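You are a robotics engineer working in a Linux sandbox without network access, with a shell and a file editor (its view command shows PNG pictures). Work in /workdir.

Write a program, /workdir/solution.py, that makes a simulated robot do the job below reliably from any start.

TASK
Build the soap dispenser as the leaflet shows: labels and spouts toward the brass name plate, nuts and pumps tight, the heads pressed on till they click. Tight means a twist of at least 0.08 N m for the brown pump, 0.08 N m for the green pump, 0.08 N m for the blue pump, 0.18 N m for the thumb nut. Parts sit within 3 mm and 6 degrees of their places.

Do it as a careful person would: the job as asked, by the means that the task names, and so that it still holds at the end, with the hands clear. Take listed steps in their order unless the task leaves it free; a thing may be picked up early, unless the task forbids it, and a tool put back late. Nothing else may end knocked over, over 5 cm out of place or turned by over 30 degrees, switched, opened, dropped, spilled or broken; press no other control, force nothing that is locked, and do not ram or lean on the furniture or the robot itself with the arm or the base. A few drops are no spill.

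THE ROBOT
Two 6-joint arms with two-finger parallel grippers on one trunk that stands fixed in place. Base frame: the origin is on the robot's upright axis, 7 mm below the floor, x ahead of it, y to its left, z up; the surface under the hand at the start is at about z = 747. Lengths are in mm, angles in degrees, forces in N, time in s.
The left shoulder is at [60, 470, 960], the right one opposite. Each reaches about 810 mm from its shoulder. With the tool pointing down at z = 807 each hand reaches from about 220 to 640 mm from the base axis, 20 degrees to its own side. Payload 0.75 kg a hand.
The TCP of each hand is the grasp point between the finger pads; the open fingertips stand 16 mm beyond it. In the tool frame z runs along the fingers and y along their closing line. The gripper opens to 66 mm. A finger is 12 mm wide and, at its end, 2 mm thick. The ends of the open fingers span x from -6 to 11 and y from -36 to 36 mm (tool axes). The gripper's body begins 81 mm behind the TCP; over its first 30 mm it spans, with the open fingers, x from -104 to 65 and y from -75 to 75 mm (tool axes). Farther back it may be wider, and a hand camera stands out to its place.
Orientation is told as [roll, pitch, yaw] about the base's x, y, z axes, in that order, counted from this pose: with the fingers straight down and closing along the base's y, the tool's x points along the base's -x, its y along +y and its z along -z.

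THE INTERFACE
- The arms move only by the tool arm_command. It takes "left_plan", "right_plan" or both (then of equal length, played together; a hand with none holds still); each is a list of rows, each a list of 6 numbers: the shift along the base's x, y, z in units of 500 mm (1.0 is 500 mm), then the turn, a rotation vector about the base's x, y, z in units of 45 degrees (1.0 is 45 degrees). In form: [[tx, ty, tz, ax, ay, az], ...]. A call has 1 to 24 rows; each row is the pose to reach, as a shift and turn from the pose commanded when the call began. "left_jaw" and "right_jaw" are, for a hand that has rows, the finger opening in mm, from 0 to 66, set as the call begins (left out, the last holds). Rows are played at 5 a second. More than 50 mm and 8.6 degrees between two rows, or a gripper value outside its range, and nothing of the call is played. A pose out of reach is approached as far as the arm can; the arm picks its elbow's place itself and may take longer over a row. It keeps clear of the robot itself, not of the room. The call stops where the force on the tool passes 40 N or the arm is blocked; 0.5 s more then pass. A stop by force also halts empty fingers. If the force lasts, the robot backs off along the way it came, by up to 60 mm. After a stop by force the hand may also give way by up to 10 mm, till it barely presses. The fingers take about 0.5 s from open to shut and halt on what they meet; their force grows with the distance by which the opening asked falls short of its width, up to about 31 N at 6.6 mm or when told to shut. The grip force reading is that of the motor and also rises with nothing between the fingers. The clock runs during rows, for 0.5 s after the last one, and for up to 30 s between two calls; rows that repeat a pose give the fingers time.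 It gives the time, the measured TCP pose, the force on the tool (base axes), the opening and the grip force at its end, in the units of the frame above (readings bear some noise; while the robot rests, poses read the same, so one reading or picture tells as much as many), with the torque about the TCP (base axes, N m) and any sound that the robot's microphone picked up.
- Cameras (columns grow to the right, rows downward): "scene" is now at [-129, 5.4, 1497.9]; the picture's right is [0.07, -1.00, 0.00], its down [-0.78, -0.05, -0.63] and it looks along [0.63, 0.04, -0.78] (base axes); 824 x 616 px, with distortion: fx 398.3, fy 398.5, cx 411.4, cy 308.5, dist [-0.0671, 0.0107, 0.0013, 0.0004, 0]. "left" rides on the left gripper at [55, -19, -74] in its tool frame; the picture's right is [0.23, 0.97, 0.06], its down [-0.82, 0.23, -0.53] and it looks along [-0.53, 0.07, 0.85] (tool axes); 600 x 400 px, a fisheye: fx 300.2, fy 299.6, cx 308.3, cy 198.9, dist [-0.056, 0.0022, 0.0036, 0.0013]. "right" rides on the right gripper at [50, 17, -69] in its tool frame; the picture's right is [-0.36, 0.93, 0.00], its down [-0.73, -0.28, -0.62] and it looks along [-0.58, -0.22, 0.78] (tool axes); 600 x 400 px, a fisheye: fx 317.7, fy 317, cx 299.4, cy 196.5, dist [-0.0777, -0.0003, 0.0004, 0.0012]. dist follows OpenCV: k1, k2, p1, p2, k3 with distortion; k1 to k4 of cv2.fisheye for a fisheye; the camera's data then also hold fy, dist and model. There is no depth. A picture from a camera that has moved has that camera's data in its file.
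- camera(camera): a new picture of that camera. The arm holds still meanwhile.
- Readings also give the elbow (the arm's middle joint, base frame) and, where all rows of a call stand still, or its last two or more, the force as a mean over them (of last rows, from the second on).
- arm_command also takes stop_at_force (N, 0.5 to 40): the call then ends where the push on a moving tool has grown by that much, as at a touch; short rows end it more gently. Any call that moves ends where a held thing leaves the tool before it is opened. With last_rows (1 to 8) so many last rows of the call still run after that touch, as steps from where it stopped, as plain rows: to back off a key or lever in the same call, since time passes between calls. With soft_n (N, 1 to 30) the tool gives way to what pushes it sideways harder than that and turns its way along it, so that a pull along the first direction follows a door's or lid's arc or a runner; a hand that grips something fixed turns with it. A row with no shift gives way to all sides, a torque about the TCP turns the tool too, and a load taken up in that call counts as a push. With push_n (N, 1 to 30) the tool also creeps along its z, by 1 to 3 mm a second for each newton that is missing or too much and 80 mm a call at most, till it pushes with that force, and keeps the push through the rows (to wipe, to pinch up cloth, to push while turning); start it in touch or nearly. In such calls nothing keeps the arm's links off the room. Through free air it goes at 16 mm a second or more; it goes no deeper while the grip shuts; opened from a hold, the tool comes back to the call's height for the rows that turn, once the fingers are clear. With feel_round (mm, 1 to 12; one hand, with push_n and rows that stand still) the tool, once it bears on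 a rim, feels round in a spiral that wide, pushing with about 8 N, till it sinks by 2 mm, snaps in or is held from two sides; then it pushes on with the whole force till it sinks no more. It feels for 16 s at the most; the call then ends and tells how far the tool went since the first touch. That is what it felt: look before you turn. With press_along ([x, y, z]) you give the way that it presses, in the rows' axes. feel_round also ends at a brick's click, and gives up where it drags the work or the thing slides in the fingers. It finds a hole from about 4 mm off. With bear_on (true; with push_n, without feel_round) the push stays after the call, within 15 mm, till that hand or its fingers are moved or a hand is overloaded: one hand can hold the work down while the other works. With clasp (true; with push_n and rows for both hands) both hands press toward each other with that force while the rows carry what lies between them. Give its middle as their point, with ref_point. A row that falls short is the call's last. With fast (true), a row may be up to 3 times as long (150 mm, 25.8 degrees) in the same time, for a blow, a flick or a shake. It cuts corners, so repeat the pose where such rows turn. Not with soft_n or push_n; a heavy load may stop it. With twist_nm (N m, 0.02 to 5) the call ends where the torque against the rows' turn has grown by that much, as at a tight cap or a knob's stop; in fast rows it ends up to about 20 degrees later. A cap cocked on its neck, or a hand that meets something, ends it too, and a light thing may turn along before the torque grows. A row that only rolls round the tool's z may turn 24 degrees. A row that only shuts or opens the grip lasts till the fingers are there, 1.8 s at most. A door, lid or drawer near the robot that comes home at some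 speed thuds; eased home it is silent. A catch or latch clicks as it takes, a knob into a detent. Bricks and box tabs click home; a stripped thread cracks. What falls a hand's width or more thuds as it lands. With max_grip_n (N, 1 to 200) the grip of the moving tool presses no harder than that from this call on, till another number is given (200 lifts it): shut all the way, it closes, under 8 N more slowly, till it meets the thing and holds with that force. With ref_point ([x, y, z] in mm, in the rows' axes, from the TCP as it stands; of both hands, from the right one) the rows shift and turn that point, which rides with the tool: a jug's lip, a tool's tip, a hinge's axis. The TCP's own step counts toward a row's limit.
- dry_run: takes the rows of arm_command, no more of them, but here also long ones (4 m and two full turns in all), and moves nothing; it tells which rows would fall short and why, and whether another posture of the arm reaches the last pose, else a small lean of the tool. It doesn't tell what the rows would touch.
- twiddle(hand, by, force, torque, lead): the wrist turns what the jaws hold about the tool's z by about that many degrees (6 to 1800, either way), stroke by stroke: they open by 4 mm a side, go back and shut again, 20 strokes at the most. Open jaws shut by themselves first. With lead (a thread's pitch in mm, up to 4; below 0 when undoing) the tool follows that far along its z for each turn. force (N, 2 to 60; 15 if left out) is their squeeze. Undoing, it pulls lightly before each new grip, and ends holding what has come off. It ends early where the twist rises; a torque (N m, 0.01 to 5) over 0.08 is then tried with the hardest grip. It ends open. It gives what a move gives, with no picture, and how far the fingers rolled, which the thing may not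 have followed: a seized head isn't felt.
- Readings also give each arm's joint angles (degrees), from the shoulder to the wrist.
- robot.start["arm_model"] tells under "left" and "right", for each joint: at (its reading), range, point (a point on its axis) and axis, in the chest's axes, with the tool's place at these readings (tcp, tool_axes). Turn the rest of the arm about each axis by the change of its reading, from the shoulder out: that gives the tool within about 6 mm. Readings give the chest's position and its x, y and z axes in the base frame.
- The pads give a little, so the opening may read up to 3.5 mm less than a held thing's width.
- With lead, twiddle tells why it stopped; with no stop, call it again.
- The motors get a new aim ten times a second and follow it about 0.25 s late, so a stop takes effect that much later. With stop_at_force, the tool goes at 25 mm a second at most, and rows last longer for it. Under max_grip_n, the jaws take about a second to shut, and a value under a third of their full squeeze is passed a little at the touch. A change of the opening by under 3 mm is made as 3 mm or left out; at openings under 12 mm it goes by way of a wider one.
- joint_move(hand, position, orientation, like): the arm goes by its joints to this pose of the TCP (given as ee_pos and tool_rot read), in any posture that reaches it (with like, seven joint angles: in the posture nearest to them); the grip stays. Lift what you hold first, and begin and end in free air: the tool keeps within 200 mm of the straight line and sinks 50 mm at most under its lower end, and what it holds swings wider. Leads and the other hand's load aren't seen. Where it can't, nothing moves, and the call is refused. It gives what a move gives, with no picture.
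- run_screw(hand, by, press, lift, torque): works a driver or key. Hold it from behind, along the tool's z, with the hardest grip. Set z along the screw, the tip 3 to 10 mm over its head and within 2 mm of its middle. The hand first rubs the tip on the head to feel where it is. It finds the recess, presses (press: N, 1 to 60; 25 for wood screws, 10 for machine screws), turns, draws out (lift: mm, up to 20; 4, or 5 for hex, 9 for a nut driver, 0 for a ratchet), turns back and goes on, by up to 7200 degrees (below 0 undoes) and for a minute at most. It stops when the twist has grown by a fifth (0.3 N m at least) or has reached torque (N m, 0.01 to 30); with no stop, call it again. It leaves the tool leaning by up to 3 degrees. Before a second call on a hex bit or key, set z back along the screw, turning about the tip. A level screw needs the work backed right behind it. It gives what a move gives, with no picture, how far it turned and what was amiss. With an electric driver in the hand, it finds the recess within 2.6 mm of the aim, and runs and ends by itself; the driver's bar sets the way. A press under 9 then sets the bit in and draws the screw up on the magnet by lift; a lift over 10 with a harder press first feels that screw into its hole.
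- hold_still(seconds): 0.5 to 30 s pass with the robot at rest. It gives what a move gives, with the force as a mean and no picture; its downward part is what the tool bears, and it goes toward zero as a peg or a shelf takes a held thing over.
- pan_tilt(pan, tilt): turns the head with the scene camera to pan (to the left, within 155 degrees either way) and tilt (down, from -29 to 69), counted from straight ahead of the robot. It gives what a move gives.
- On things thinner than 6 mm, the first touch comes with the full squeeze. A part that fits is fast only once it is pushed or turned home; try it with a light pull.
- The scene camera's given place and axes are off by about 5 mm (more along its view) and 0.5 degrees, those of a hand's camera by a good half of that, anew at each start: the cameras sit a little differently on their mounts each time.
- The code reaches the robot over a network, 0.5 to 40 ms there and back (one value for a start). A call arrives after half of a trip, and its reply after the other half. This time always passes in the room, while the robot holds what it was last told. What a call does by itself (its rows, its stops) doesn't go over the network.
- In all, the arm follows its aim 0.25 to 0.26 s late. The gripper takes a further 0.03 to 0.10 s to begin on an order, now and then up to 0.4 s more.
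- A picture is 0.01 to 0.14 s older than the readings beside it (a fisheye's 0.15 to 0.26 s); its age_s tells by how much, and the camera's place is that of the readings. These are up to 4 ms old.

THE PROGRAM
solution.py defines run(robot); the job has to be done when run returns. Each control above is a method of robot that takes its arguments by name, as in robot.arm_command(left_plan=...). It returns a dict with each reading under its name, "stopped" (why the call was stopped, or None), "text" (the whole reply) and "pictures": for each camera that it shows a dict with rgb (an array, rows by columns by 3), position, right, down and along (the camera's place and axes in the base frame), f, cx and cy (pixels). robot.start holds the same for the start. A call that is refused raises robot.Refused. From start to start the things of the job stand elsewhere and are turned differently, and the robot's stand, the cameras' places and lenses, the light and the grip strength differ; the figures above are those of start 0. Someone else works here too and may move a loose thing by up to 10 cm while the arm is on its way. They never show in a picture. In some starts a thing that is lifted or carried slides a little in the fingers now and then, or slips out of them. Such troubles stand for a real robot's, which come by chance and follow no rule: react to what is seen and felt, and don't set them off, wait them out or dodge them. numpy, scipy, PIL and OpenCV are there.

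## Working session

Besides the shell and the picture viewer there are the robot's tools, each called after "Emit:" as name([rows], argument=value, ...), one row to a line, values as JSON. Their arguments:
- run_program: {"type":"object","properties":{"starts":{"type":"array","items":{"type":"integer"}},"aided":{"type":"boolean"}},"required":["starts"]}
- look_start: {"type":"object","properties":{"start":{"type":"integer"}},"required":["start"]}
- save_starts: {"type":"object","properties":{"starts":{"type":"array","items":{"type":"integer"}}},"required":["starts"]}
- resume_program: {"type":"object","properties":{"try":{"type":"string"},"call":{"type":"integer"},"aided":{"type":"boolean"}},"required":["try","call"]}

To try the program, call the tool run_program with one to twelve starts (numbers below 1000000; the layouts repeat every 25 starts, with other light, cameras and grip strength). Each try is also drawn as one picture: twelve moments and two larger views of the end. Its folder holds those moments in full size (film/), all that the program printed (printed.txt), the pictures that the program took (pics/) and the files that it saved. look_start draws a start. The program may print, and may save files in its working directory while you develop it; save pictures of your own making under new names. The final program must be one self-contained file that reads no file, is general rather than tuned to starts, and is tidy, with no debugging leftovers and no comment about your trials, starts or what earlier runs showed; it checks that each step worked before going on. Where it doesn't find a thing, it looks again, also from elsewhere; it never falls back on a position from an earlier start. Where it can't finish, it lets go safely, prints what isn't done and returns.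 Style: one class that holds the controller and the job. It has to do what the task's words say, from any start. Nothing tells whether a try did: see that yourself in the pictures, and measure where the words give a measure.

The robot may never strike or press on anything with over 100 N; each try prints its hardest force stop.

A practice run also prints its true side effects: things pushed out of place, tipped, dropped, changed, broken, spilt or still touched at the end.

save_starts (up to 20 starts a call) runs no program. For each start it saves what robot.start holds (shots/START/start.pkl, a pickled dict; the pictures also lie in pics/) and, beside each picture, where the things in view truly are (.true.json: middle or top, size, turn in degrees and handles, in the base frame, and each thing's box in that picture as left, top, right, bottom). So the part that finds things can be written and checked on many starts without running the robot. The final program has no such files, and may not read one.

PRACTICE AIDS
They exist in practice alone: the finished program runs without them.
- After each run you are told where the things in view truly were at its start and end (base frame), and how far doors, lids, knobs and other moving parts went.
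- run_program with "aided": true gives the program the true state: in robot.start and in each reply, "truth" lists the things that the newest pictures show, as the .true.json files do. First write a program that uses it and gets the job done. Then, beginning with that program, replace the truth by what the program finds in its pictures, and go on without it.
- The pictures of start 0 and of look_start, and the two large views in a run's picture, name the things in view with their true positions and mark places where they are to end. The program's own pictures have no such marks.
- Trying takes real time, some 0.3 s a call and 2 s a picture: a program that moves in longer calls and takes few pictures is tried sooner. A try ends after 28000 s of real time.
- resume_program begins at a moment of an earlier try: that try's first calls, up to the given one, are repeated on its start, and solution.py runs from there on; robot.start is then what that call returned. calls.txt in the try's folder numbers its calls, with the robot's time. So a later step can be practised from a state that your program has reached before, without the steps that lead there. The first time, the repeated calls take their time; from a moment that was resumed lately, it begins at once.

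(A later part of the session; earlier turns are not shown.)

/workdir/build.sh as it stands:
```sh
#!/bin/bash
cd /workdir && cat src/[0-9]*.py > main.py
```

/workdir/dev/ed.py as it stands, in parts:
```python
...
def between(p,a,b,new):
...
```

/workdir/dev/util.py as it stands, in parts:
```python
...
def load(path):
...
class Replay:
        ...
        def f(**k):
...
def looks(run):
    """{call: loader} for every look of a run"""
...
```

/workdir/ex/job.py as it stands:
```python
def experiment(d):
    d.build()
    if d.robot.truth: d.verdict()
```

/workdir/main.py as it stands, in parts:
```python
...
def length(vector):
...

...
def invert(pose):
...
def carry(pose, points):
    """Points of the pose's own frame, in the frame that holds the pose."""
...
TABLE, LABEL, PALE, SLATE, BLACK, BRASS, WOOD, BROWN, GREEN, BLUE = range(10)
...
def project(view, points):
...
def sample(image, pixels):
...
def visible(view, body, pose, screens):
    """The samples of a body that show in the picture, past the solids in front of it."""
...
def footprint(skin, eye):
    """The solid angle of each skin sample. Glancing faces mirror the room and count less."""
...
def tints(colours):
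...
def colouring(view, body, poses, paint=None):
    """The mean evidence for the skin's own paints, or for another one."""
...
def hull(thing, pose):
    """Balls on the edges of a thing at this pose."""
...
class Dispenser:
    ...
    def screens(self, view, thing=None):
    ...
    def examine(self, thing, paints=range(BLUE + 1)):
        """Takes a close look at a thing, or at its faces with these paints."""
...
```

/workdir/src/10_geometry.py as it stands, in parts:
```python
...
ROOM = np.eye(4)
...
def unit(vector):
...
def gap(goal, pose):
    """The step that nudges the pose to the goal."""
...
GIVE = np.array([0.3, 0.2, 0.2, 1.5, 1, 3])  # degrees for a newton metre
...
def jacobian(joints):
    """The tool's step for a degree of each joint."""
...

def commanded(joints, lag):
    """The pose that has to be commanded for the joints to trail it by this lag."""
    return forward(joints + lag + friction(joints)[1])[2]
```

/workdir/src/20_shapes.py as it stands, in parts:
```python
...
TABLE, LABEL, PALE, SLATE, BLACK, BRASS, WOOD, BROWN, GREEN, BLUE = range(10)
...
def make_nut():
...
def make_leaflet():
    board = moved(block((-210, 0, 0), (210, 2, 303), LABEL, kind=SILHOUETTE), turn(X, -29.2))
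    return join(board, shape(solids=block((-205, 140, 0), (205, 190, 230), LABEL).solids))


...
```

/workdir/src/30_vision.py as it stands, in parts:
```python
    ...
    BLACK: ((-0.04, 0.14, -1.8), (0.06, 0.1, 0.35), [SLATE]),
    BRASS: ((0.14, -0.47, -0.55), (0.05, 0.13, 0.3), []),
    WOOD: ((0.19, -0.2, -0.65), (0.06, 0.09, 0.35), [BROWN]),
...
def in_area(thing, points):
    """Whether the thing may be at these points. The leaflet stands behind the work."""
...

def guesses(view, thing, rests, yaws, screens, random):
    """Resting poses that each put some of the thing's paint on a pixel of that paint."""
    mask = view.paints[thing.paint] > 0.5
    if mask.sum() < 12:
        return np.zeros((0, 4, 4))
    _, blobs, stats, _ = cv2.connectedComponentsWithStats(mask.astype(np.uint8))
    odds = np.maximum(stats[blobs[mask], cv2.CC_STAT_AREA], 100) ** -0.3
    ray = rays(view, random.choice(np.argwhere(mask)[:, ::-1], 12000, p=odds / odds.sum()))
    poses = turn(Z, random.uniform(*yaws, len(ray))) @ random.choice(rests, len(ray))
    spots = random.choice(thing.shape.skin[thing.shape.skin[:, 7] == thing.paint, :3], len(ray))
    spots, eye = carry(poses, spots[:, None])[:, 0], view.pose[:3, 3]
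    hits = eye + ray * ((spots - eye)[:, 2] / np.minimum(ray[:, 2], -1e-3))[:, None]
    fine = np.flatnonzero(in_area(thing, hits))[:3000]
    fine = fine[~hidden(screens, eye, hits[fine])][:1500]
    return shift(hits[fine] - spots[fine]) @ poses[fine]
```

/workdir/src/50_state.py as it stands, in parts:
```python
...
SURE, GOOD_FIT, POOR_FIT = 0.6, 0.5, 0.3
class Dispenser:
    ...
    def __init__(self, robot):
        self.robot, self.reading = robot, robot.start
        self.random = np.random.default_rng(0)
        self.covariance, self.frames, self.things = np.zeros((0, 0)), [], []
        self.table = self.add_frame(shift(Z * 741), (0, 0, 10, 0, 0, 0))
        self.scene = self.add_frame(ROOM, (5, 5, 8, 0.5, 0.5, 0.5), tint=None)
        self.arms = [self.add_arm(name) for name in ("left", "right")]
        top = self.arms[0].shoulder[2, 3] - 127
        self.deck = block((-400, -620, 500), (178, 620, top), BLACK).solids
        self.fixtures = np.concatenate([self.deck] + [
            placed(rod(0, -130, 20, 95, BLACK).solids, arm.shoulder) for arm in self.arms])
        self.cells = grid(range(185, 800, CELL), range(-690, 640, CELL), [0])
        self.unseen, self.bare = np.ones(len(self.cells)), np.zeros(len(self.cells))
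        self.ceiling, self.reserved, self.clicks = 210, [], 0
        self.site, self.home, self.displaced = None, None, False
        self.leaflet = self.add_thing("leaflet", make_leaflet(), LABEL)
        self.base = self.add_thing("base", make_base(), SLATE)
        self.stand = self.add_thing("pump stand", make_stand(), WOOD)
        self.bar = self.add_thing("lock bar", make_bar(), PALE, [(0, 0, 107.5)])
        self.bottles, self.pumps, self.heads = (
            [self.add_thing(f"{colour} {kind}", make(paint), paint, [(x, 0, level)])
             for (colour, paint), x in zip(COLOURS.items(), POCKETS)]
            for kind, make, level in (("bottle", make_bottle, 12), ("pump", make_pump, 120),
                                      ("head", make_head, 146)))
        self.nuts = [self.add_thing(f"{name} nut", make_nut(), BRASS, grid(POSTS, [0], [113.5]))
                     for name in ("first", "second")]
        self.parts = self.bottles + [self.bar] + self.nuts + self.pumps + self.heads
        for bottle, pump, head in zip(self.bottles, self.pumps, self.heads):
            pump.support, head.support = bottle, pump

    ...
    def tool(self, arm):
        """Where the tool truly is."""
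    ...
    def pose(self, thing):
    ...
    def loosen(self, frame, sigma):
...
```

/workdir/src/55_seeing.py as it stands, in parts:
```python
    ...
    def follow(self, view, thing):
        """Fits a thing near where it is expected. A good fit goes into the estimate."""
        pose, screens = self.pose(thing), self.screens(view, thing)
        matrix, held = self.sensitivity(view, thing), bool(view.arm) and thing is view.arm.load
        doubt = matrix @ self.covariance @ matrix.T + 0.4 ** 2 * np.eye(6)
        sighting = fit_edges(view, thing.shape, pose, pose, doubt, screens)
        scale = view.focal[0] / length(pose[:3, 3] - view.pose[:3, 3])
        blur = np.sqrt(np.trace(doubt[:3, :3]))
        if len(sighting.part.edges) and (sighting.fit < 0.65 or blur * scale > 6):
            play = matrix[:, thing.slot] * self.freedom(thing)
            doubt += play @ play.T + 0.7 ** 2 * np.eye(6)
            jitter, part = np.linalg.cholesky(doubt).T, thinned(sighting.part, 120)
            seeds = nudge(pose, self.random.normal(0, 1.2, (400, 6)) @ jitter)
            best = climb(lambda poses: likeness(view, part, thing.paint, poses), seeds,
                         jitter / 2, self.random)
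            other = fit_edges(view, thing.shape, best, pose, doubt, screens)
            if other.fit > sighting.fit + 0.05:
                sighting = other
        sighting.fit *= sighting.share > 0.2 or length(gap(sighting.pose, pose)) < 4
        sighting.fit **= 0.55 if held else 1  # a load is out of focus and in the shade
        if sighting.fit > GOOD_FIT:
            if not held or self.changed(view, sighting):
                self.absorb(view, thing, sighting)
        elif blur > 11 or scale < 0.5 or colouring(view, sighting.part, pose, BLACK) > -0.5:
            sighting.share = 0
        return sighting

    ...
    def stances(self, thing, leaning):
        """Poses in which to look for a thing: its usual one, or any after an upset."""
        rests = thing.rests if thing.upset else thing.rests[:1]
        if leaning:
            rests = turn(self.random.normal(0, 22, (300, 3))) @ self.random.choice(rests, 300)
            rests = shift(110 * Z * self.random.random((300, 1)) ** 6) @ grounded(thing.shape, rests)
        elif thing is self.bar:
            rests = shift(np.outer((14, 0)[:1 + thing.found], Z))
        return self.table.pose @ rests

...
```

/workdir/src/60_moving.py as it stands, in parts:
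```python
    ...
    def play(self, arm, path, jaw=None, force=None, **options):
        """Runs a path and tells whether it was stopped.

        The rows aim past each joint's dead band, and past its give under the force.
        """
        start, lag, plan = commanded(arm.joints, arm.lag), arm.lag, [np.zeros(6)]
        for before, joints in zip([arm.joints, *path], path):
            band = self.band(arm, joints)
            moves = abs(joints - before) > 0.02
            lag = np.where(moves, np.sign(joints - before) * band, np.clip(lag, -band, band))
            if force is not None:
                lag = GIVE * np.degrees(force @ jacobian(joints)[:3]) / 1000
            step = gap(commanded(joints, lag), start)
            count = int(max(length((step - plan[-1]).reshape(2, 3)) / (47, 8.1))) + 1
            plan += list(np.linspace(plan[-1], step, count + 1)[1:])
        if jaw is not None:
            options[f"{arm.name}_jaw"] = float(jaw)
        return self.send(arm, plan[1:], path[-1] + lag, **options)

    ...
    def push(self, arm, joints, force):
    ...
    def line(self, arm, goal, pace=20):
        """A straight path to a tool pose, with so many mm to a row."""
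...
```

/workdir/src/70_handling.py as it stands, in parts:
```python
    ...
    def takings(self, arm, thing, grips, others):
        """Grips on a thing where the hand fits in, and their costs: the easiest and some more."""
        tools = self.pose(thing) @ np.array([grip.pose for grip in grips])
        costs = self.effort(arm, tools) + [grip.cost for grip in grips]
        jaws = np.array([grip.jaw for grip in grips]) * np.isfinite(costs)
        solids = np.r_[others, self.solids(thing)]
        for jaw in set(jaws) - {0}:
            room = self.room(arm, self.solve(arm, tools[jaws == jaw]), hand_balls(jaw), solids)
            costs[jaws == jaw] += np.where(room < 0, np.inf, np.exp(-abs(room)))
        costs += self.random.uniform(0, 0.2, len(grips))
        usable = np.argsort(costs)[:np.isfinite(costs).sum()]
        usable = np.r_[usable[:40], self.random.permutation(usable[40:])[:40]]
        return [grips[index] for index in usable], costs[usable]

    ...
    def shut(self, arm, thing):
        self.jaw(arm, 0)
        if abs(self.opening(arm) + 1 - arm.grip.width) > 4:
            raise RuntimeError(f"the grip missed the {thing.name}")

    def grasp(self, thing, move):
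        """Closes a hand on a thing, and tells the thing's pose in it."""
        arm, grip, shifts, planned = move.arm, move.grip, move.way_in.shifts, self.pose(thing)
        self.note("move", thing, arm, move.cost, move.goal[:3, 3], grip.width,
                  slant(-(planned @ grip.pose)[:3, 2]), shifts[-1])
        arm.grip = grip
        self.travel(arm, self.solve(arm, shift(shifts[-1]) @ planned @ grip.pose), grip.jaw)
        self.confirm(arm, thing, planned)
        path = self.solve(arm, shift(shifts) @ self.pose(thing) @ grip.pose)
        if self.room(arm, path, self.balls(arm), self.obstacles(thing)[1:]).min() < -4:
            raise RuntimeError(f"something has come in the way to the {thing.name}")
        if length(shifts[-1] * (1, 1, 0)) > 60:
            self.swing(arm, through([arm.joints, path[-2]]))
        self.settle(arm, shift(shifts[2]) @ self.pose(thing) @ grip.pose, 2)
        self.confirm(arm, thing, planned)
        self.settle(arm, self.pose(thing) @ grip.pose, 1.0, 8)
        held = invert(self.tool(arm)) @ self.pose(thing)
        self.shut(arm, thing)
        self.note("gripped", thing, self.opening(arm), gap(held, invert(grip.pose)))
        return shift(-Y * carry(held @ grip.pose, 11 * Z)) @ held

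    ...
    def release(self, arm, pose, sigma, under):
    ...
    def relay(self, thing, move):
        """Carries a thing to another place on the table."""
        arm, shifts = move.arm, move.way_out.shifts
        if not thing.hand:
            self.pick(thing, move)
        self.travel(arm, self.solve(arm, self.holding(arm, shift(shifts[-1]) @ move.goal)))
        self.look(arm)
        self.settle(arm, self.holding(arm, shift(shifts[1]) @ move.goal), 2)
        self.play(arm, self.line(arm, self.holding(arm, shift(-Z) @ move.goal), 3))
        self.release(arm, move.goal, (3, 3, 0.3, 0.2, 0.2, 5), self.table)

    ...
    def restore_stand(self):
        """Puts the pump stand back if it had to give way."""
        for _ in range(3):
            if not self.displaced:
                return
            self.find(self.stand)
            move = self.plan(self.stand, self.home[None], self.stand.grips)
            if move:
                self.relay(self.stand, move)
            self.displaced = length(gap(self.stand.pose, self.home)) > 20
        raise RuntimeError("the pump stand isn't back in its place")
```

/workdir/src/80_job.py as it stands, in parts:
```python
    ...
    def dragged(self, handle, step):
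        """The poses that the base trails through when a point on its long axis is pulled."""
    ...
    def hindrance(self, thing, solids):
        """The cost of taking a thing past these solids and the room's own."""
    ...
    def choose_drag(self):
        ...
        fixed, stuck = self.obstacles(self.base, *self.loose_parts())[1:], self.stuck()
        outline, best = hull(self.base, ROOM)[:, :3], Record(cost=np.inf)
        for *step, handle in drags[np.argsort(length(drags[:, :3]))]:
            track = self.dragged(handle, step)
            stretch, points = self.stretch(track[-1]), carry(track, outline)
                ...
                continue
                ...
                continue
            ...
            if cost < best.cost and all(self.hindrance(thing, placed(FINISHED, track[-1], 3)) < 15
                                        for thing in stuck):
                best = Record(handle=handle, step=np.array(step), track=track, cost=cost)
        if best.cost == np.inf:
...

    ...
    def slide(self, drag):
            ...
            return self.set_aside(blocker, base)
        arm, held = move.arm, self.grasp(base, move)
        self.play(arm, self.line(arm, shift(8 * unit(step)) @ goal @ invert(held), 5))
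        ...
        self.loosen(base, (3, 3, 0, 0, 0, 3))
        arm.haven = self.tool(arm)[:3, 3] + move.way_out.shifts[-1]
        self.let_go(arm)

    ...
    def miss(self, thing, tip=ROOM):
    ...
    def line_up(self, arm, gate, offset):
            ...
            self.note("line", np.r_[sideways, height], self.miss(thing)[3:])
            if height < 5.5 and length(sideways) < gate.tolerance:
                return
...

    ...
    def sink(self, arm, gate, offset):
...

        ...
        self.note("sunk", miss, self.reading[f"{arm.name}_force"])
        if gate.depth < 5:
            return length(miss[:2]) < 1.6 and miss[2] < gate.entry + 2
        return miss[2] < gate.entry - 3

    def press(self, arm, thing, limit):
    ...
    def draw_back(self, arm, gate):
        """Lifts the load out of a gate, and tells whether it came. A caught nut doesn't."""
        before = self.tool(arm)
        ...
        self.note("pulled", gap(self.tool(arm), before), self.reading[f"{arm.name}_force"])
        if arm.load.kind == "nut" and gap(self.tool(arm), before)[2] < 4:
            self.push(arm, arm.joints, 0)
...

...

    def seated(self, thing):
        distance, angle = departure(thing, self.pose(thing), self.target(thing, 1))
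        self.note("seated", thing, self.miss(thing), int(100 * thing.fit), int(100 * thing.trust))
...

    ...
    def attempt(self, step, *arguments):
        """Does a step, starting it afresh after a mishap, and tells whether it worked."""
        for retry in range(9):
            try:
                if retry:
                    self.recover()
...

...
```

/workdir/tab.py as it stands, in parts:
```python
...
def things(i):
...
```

```bash
cd /workdir; ./e <<'E'
sub('src/20_shapes.py','(210, 2, 303), LABEL','(210, 2, 303), PALE')
sub('src/20_shapes.py','(205, 190, 230), LABEL','(205, 190, 230), PALE')
sub('src/50_state.py','make_leaflet(), LABEL','make_leaflet(), PALE')
E
./build.sh; cat > dev/t32.py <<'E'
from util import *
rows=[]
for s in (0,1,3,4,8,9,10,11):
    L=looks(f'035_start{s}'); f=open(f'/workdir/runs/035_start{s}/looks.pkl','rb'); M={}
    while f.peek(1): l=pickle.load(f); M[l[0]]=l
    near=[n for n,l in M.items() if l[1]!='scene' and any('nut' in k and length(P[:3,3]-l[2][:3,3])<150 for k,P in l[3].items()) and (s!=3 or n<235)]
    for n in near[::max(1,len(near)//16)]:
        v=L[n]()
        for k,P in v.things.items():
            if 'nut' in k and length(P[:3,3]-v.pose[:3,3])<150:
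                b=visible(v,make_nut(),P,v.screens(k))
                if len(b.skin)<20: continue
                w=footprint(b.skin,carry(invert(P),v.pose[:3,3])); t=tints(sample(v.image,project(v,carry(P,b.skin[:,:3]))))-M[n][5]
                rows.append((s,n,t,w/w.sum(),colouring(v,b,P)))
pickle.dump(rows,open('/tmp/brass.pkl','wb'))
rows.sort(key=lambda r:r[4])
for s,n,t,w,c in rows[:16]+rows[16::12]:
    i=np.random.choice(len(t),500,p=w); print(s,n,round(c,2),*np.percentile(t[i],[15,50,85],axis=0).T)
E
python dev/t32.py
```

```text
9 47 -0.73 [0.2  0.21 0.24] [-1.19 -0.99 -0.93] [-1.74 -1.7  -1.67]
11 328 -0.36 [0.16 0.17 0.18] [-0.91 -0.8  -0.75] [-1.94 -1.83 -1.74]
11 352 -0.32 [0.15 0.16 0.19] [-1.15 -0.74 -0.62] [-2.12 -1.84 -1.42]
11 376 -0.32 [0.14 0.16 0.19] [-1.04 -0.74 -0.63] [-2.03 -1.74 -1.39]
8 624 -0.31 [0.19 0.22 0.24] [-0.54 -0.44 -0.31] [-1.31 -0.82 -0.51]
11 384 -0.29 [0.15 0.16 0.18] [-0.88 -0.76 -0.72] [-1.89 -1.79 -1.65]
11 368 -0.28 [0.16 0.17 0.18] [-0.84 -0.73 -0.7 ] [-1.88 -1.79 -1.64]
11 360 -0.27 [0.14 0.16 0.19] [-1.01 -0.74 -0.63] [-1.97 -1.84 -1.43]
11 392 -0.27 [0.15 0.16 0.18] [-0.81 -0.76 -0.69] [-1.86 -1.78 -1.68]
11 344 -0.25 [0.14 0.17 0.2 ] [-1.05 -0.78 -0.62] [-1.94 -1.9  -1.43]
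8 457 -0.24 [0.19 0.21 0.25] [-0.62 -0.55 -0.49] [-1.38 -1.29 -1.05]
11 336 -0.21 [0.15 0.16 0.17] [-0.81 -0.73 -0.67] [-1.84 -1.73 -1.59]
8 340 -0.15 [0.2  0.22 0.23] [-0.78 -0.71 -0.56] [-1.44 -1.29 -0.8 ]
1 403 -0.03 [-0.03  0.1   0.18] [-0.65 -0.2   0.14] [-1.09 -0.65 -0.16]
8 534 -0.0 [0.2  0.21 0.23] [-0.78 -0.59 -0.45] [-1.48 -1.15 -0.66]
8 386 0.13 [0.19 0.21 0.23] [-0.76 -0.6  -0.42] [-1.4  -1.11 -0.56]
8 841 0.28 [0.19 0.2  0.22] [-0.75 -0.54 -0.48] [-1.54 -0.92 -0.73]
8 291 0.47 [0.19 0.21 0.22] [-0.49 -0.46 -0.44] [-0.68 -0.64 -0.59]
4 553 0.6 [0.09 0.12 0.15] [-0.76 -0.58 -0.52] [-1.45 -1.03 -0.73]
0 415 0.73 [0.15 0.17 0.21] [-0.89 -0.75 -0.58] [-1.07 -0.72 -0.55]
0 479 0.84 [0.11 0.13 0.17] [-0.74 -0.58 -0.48] [-1.21 -0.77 -0.22]
4 823 0.9 [0.08 0.09 0.1 ] [-0.59 -0.58 -0.41] [-0.64 -0.62 -0.6 ]
9 829 0.94 [0.14 0.15 0.15] [-0.65 -0.64 -0.49] [-0.54 -0.53 -0.46]
3 215 0.97 [0.13 0.14 0.15] [-0.73 -0.66 -0.59] [-1.03 -0.71 -0.56]
```

```bash
cd /workdir; ./e <<'E'
sub('src/30_vision.py','BRASS: ((0.14, -0.47, -0.55), (0.05, 0.13, 0.3), [])','BRASS: ((0.155, -0.56, -0.85), (0.055, 0.18, 0.55), [])')
sub('src/10_geometry.py','''def commanded(''','''def give(joints, force):
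    """How far the joints have to be aimed ahead for the tool to push with this force."""
    return GIVE * np.degrees(force @ jacobian(joints)[:3]) / 1000


def commanded(''')
sub('src/60_moving.py','lag = GIVE * np.degrees(force @ jacobian(joints)[:3]) / 1000','lag = give(joints, force)')
between('src/80_job.py','''        arm, held = move.arm, self.grasp(base, move)''','''        arm.haven = self.tool(arm)[:3, 3] + move.way_out''','''        arm, aim = move.arm, goal @ invert(self.grasp(base, move))
        start = self.tool(arm)
        for force in range(5, 22, 4):
            if gap(aim, self.tool(arm))[:3] @ unit(step) > 4:
                self.play(arm, self.line(arm, aim, 5) + give(arm.joints, force * unit(step)))
        self.push(arm, arm.joints, 0)
        base.pose = self.dragged(drag.handle, gap(self.tool(arm), start)[:3] * (1, 1, 0))[-1]
        self.loosen(base, (4, 4, 0, 0, 0, 3))
        base.trust = 0
''')
sub('src/80_job.py','''        outline, best = hull(self.base, ROOM)[:, :3], Record(cost=np.inf)
''','''        outline, best = hull(self.base, ROOM)[:, :3], Record(cost=np.inf)
        wanted = [thing for thing in stuck if self.hindrance(thing, self.deck) < 15]
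''')
sub('src/80_job.py','''                                        for thing in stuck):
                best''','''                                        for thing in wanted):
                best''')
sub('src/80_job.py','''            if height < 5.5 and length(sideways) < gate.tolerance:''','''            if height < -3 or (height < 5.5 and length(sideways) < gate.tolerance):''')
sub('src/80_job.py','''        if gate.depth < 5:
            return length(miss[:2]) < 1.6 and miss[2] < gate.entry + 2
        return miss[2] < gate.entry - 3
''','''        if gate.depth < 5 and length(miss[:2]) < 1.6:
            return miss[2] < gate.entry + 2
        return miss[2] < gate.entry - 3 and length(miss[:2]) < 3 + 2 * gate.tolerance
''')
sub('src/80_job.py','''A caught nut doesn't."""''','''A caught nut or head doesn't."""''')
sub('src/80_job.py','''if arm.load.kind == "nut" and gap(self.tool(arm), before)[2] < 4:''','''if gate.depth < 5 and gap(self.tool(arm), before)[2] < 3:''')
sub('src/80_job.py','''            self.shut(arm, thing)
            start = arm.joints[5]''','''            self.shut(arm, thing)
            self.push(arm, arm.joints, 4)
            start = arm.joints[5]''')
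between('src/80_job.py','''        for _ in range(3):
            if thing.fit <= GOOD_FIT:''','''
    def seated''','''        fits = [thing.fit]
        while len(fits) < 5 and thing.fit <= GOOD_FIT:
            self.examine(thing)
            fits.append(thing.fit)
        thing.trust = max(thing.trust, *fits) if max(fits) > POOR_FIT + 0.1 else 0
        return thing.trust > 0
''')
sub('src/70_handling.py','''            raise RuntimeError(f"the grip missed''','''            thing.trust = thing.fit = 0
            raise RuntimeError(f"the grip missed''')
sub('src/70_handling.py','costs += self.random.uniform(0, 0.2, len(grips))','costs += self.random.uniform(0, 0.2 + self.mishaps, len(grips))')
sub('src/50_state.py','self.ceiling, self.reserved, self.clicks = 210, [], 0','self.ceiling, self.reserved, self.clicks, self.mishaps = 210, [], 0, 0')
sub('src/80_job.py','''        for retry in range(9):
            try:
                if retry:''','''        for self.mishaps in range(9):
            try:
                if self.mishaps:''')
sub('src/55_seeing.py','(14, 0)[:1 + thing.found]','(14, 0)[:1 + thing.upset]')
sub('src/70_handling.py','''        self.release(arm, move.goal,''','''        thing.trust = 0
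        self.release(arm, move.goal,''')
E
grep -n -B3 -A22 'def slide' src/80_job.py | tail -18; grep -n 'bar' runs/035_start7/dev.txt | tr -s ' ' | cut -c1-150 | head -30
```

```text
72-        move = self.plan(base, goal[None], grips)
73-        if not move:
74-            blocker = self.blocker(altered(base, grips=grips), ())
75-            if not blocker:
76-                raise RuntimeError("no hand gets at the base")
77-            return self.set_aside(blocker, base)
78-        arm, aim = move.arm, goal @ invert(self.grasp(base, move))
79-        start = self.tool(arm)
80-        for force in range(5, 22, 4):
81-            if gap(aim, self.tool(arm))[:3] @ unit(step) > 4:
82-                self.play(arm, self.line(arm, aim, 5) + give(arm.joints, force * unit(step)))
83-        self.push(arm, arm.joints, 0)
84-        base.pose = self.dragged(drag.handle, gap(self.tool(arm), start)[:3] * (1, 1, 0))[-1]
85-        self.loosen(base, (4, 4, 0, 0, 0, 3))
86-        base.trust = 0
87-        arm.haven = self.tool(arm)[:3, 3] + move.way_out.shifts[-1]
88-        self.let_go(arm)
89-
4:[5] seek lock bar [297. 187. 747.] [75 99 75 0 0]
16:[5] scene lf:76 base:81 st:71 bar:75 rB:72 gB:73 bB:78 rP:68 gP:63 bP:64 rH:67 gH:76 bH:81 1N:89 2N:73
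20:[7] left lf:77 base:81 st:59 bar:72 rB:82 gB:79 bB:79 gP:60 rH:55 2N:73
24:[9] left lf:79 base:80 st:59 bar:71 rB:82 gB:78 bB:80 gP:61 rH:60 2N:70
30:[12] left lf:84 base:76 st:47 bar:92 rB:69 rP:80 gP:38 bP:73 rH:66 gH:77 1N:41 2N:57
32:[15] left lf:76 base:77 st:68 bar:89 rB:59 gB:78 gP:56 bP:63 rH:63 1N:71 2N:81
36:[19] left lf:83 base:78 st:68 bar:89 rB:54 gB:61 gP:68 rH:59 gH:79 bH:38 1N:66 2N:65
39:[21] left lf:83 base:71 st:57 bar:85 rB:80 rP:70 gP:59 bP:66 rH:57 gH:78 bH:24 1N:38 2N:40
46:[28] right lf:86 base:72 st:64 bar:92 rB:56 rP:82 gP:65 bP:74 rH:60 1N:80 2N:83
54:[35] right lf:82 base:82 st:65 bar:87 rB:48 gP:63 bP:56 rH:64 1N:79 2N:62
66:[58] right base:50 bar:37 rB:69 1N:?0 2N:65
69:[71] seek lock bar [297. 249. 730.] [44 99 44 0 0]
70:[71] seek lock bar [264. 413. 730.] [55 99 52 0 0]
71:[71] right lf:91 base:15 st:63 bar:56 rB:30 gB:35 bB:38 rP:55 gP:73 bP:71 rH:64 1N:?0 2N:88
72:[76] seek lock bar [297. 256. 730.] [42 99 42 0 0]
73:[76] seek lock bar [227. 493. 730.] [59 90 52 7 0]
74:[76] right base:45 st:59 bar:56 rB:64 gB:70 bB:38 rP:55 gP:73 bP:65 rH:63 1N:81 2N:68
77:[81] seek lock bar [ 949. -673. 744.] [54 51 50 0 0]
78:[81] seek lock bar [ 898. -647. 744.] [58 35 46 0 0]
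79:[81] seek lock bar [ 908. -562. 744.] [58 29 41 0 0]
82:[91] seek lock bar [ 934. -552. 744.] [50 35 40 0 0]
88:[105] seek lock bar [275. 308. 744.] [51 99 51 0 0]
89:[105] right lf:83 base:83 bar:26 bB:1
90:[109] seek lock bar [265. 344. 744.] [58 99 58 0 0]
91:[109] right lf:92 base:77 bar:58
93:[116] seek lock bar [287. 219. 730.] [74 91 74 0 0]
94:[116] right lf:81 base:85 bar:75 bP:46
98:[119] right lf:81 base:84 bar:75 bP:45
102:[122] right lf:76 base:83 bar:73 bP:47
106:[125] right lf:80 base:83 bar:73 bP:45
```

```bash
cd /workdir; ./lg 035_start7 49 76; python mont.py v/a.png 3 0.62 runs/035_start7/o/{0054,0058,0069,0071,0109,0116}.jpg; ls runs/035_start7/o | tr '\n' ' '
```

```text
[49] left lf:79 base:64 st:66 rP:63 gP:65 bP:32 rH:75 1N:?27
[49] site 0.0 [-105. -30. 0.] 6.0 655.9
[49] move second nut right 2.7 [ 365. -330. 729.63] 26 9.0 [ 0. 0. 70.]
[55] right base:80 rB:65 gB:83 1N:?0 2N:55
[58] right base:50 bar:37 rB:69 1N:?0 2N:65
[65] gripped second nut 24.4 [-0.91 1.88 -0.46 0.12 0.11 -0.08]
[69] right base:79 rB:41 gB:83 1N:?0 2N:92
[71] seek lock bar [297. 249. 730.] [44 99 44 0 0]
[71] seek lock bar [264. 413. 730.] [55 99 52 0 0]
[71] right lf:91 base:15 st:63 bar:56 rB:30 gB:35 bB:38 rP:55 gP:73 bP:71 rH:64 1N:?0 2N:88
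[76] seek lock bar [297. 256. 730.] [42 99 42 0 0]
[76] seek lock bar [227. 493. 730.] [59 90 52 7 0]
[76] right base:45 st:59 bar:56 rB:64 gB:70 bB:38 rP:55 gP:73 bP:65 rH:63 1N:81 2N:68
[76] move green pump right 6.1 [ 275. -465. 745.16] 32 13.3 [ 0. 0. 70.]
0005.jpg 0007.jpg 0009.jpg 0012.jpg 0015.jpg 0019.jpg 0021.jpg 0025.jpg 0028.jpg 0032.jpg 0035.jpg 0038.jpg 0041.jpg 0043.jpg 0049.jpg 0055.jpg 0058.jpg 0069.jpg 0071.jpg 0076.jpg 0079.jpg 0081.jpg 0091.jpg 0094.jpg 0101.jpg 0105.jpg 0109.jpg 0116.jpg 0119.jpg 0122.jpg 0125.jpg 0128.jpg 0131.jpg 0134.jpg 0137.jpg 0140.jpg 0143.jpg 0146.jpg [ WARN:0@0.007] global loadsave.cpp:275 findDecoder imread_('runs/035_start7/o/0054.jpg'): can't open/read file: check file path/integrity
Traceback (most recent call last):
  File "/workdir/mont.py", line 6, in <module>
    im=cv2.imread(f); im=cv2.resize(im,None,fx=s,fy=s,interpolation=cv2.INTER_CUBIC if s>1 else cv2.INTER_AREA)
                         ~~~~~~~~~~^^^^^^^^^^^^^^^^^^^^^^^^^^^^^^^^^^^^^^^^^^^^^^^^^^^^^^^^^^^^^^^^^^^^^^^^^^^^
cv2.error: OpenCV(4.12.0) /io/opencv/modules/imgproc/src/resize.cpp:4208: error: (-215:Assertion failed) !ssize.empty() in function 'resize'
```

```bash
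cd /workdir; python mont.py v/a.png 3 0.62 runs/035_start7/o/{0049,0058,0071,0076,0109,0116}.jpg
```

```text
(no output)
```

View /workdir/v/a.png

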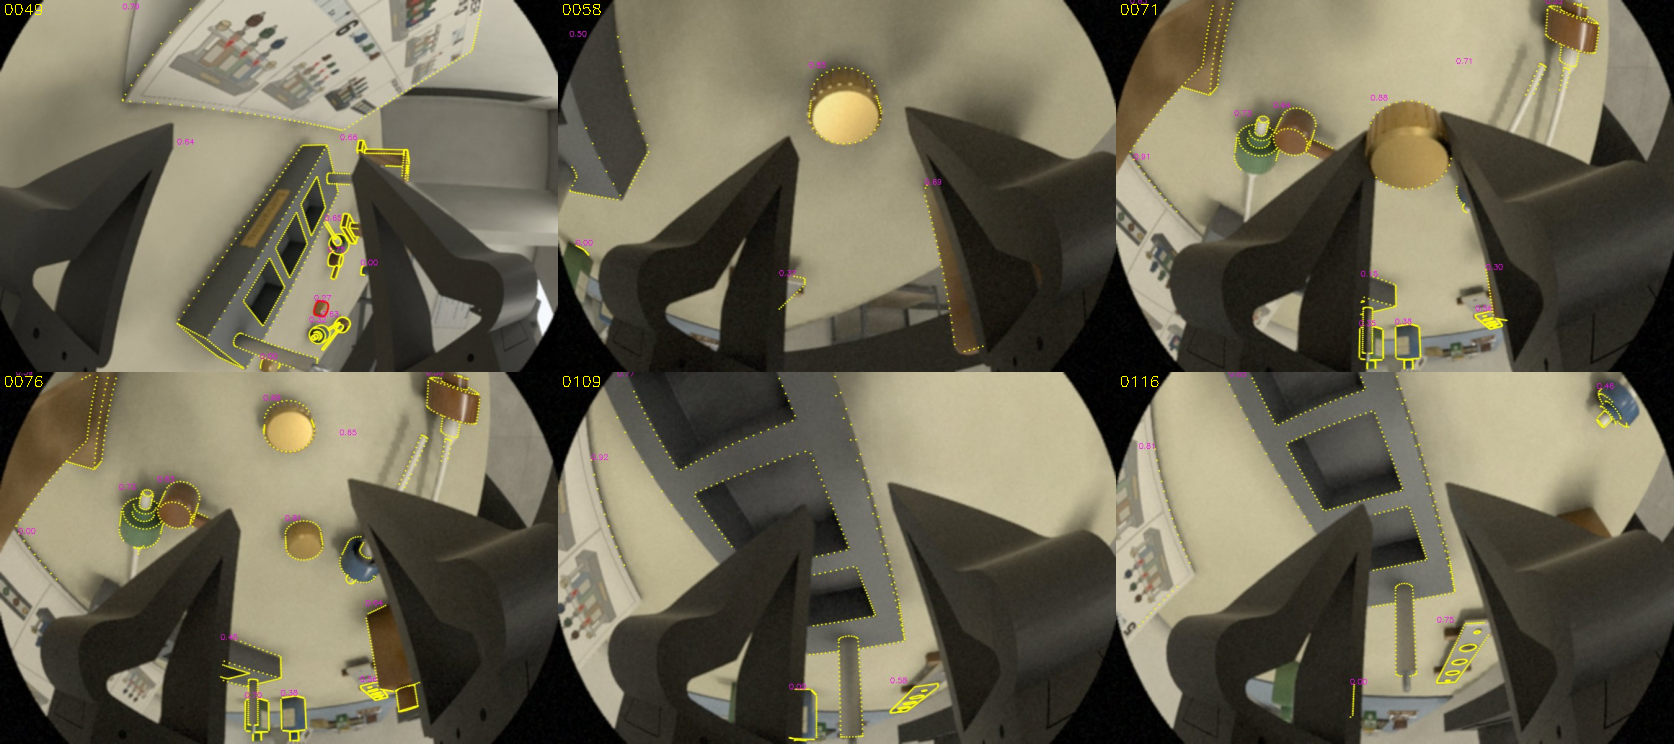

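```bash
cd /workdir; ./e <<'E'
sub('src/30_vision.py','''def guesses(''','''def grazing(view, points):
    """Whether the camera sees these points from too far and low to tell what is there."""
    ray = view.pose[:3, 3] - points
    return length(ray[..., :2]) > 150 + 1.8 * ray[..., 2]


def guesses(''')
sub('src/30_vision.py','in_area(thing, hits))','in_area(thing, hits) & ~grazing(view, hits))')
sub('src/55_seeing.py','''        elif blur > 11 or scale < 0.5 or colouring(view, sighting.part, pose, BLACK) > -0.5:''','''        elif (blur > 11 or scale < 0.5 or grazing(view, pose[:3, 3])
              or colouring(view, sighting.part, pose, BLACK) > -0.5):''')
E
./build.sh; ./mk.sh ex/job.py; cat build.sh mk.sh
```

```text
#!/bin/bash
cd /workdir && cat src/[0-9]*.py > main.py
#!/bin/bash
# mk.sh experiment.py [checkpoint.pkl]
cd /workdir && ./build.sh && { sed '/^def run(robot):/,$d' main.py; cat dev/wrap.py; echo "RESUME = '$2'"; cat ex/common.py $1; } > solution.py && python -m py_compile solution.py
[ -n "$2" ] && python -c "import pickle;print('call',pickle.load(open('$2','rb'))[0])"
true
```

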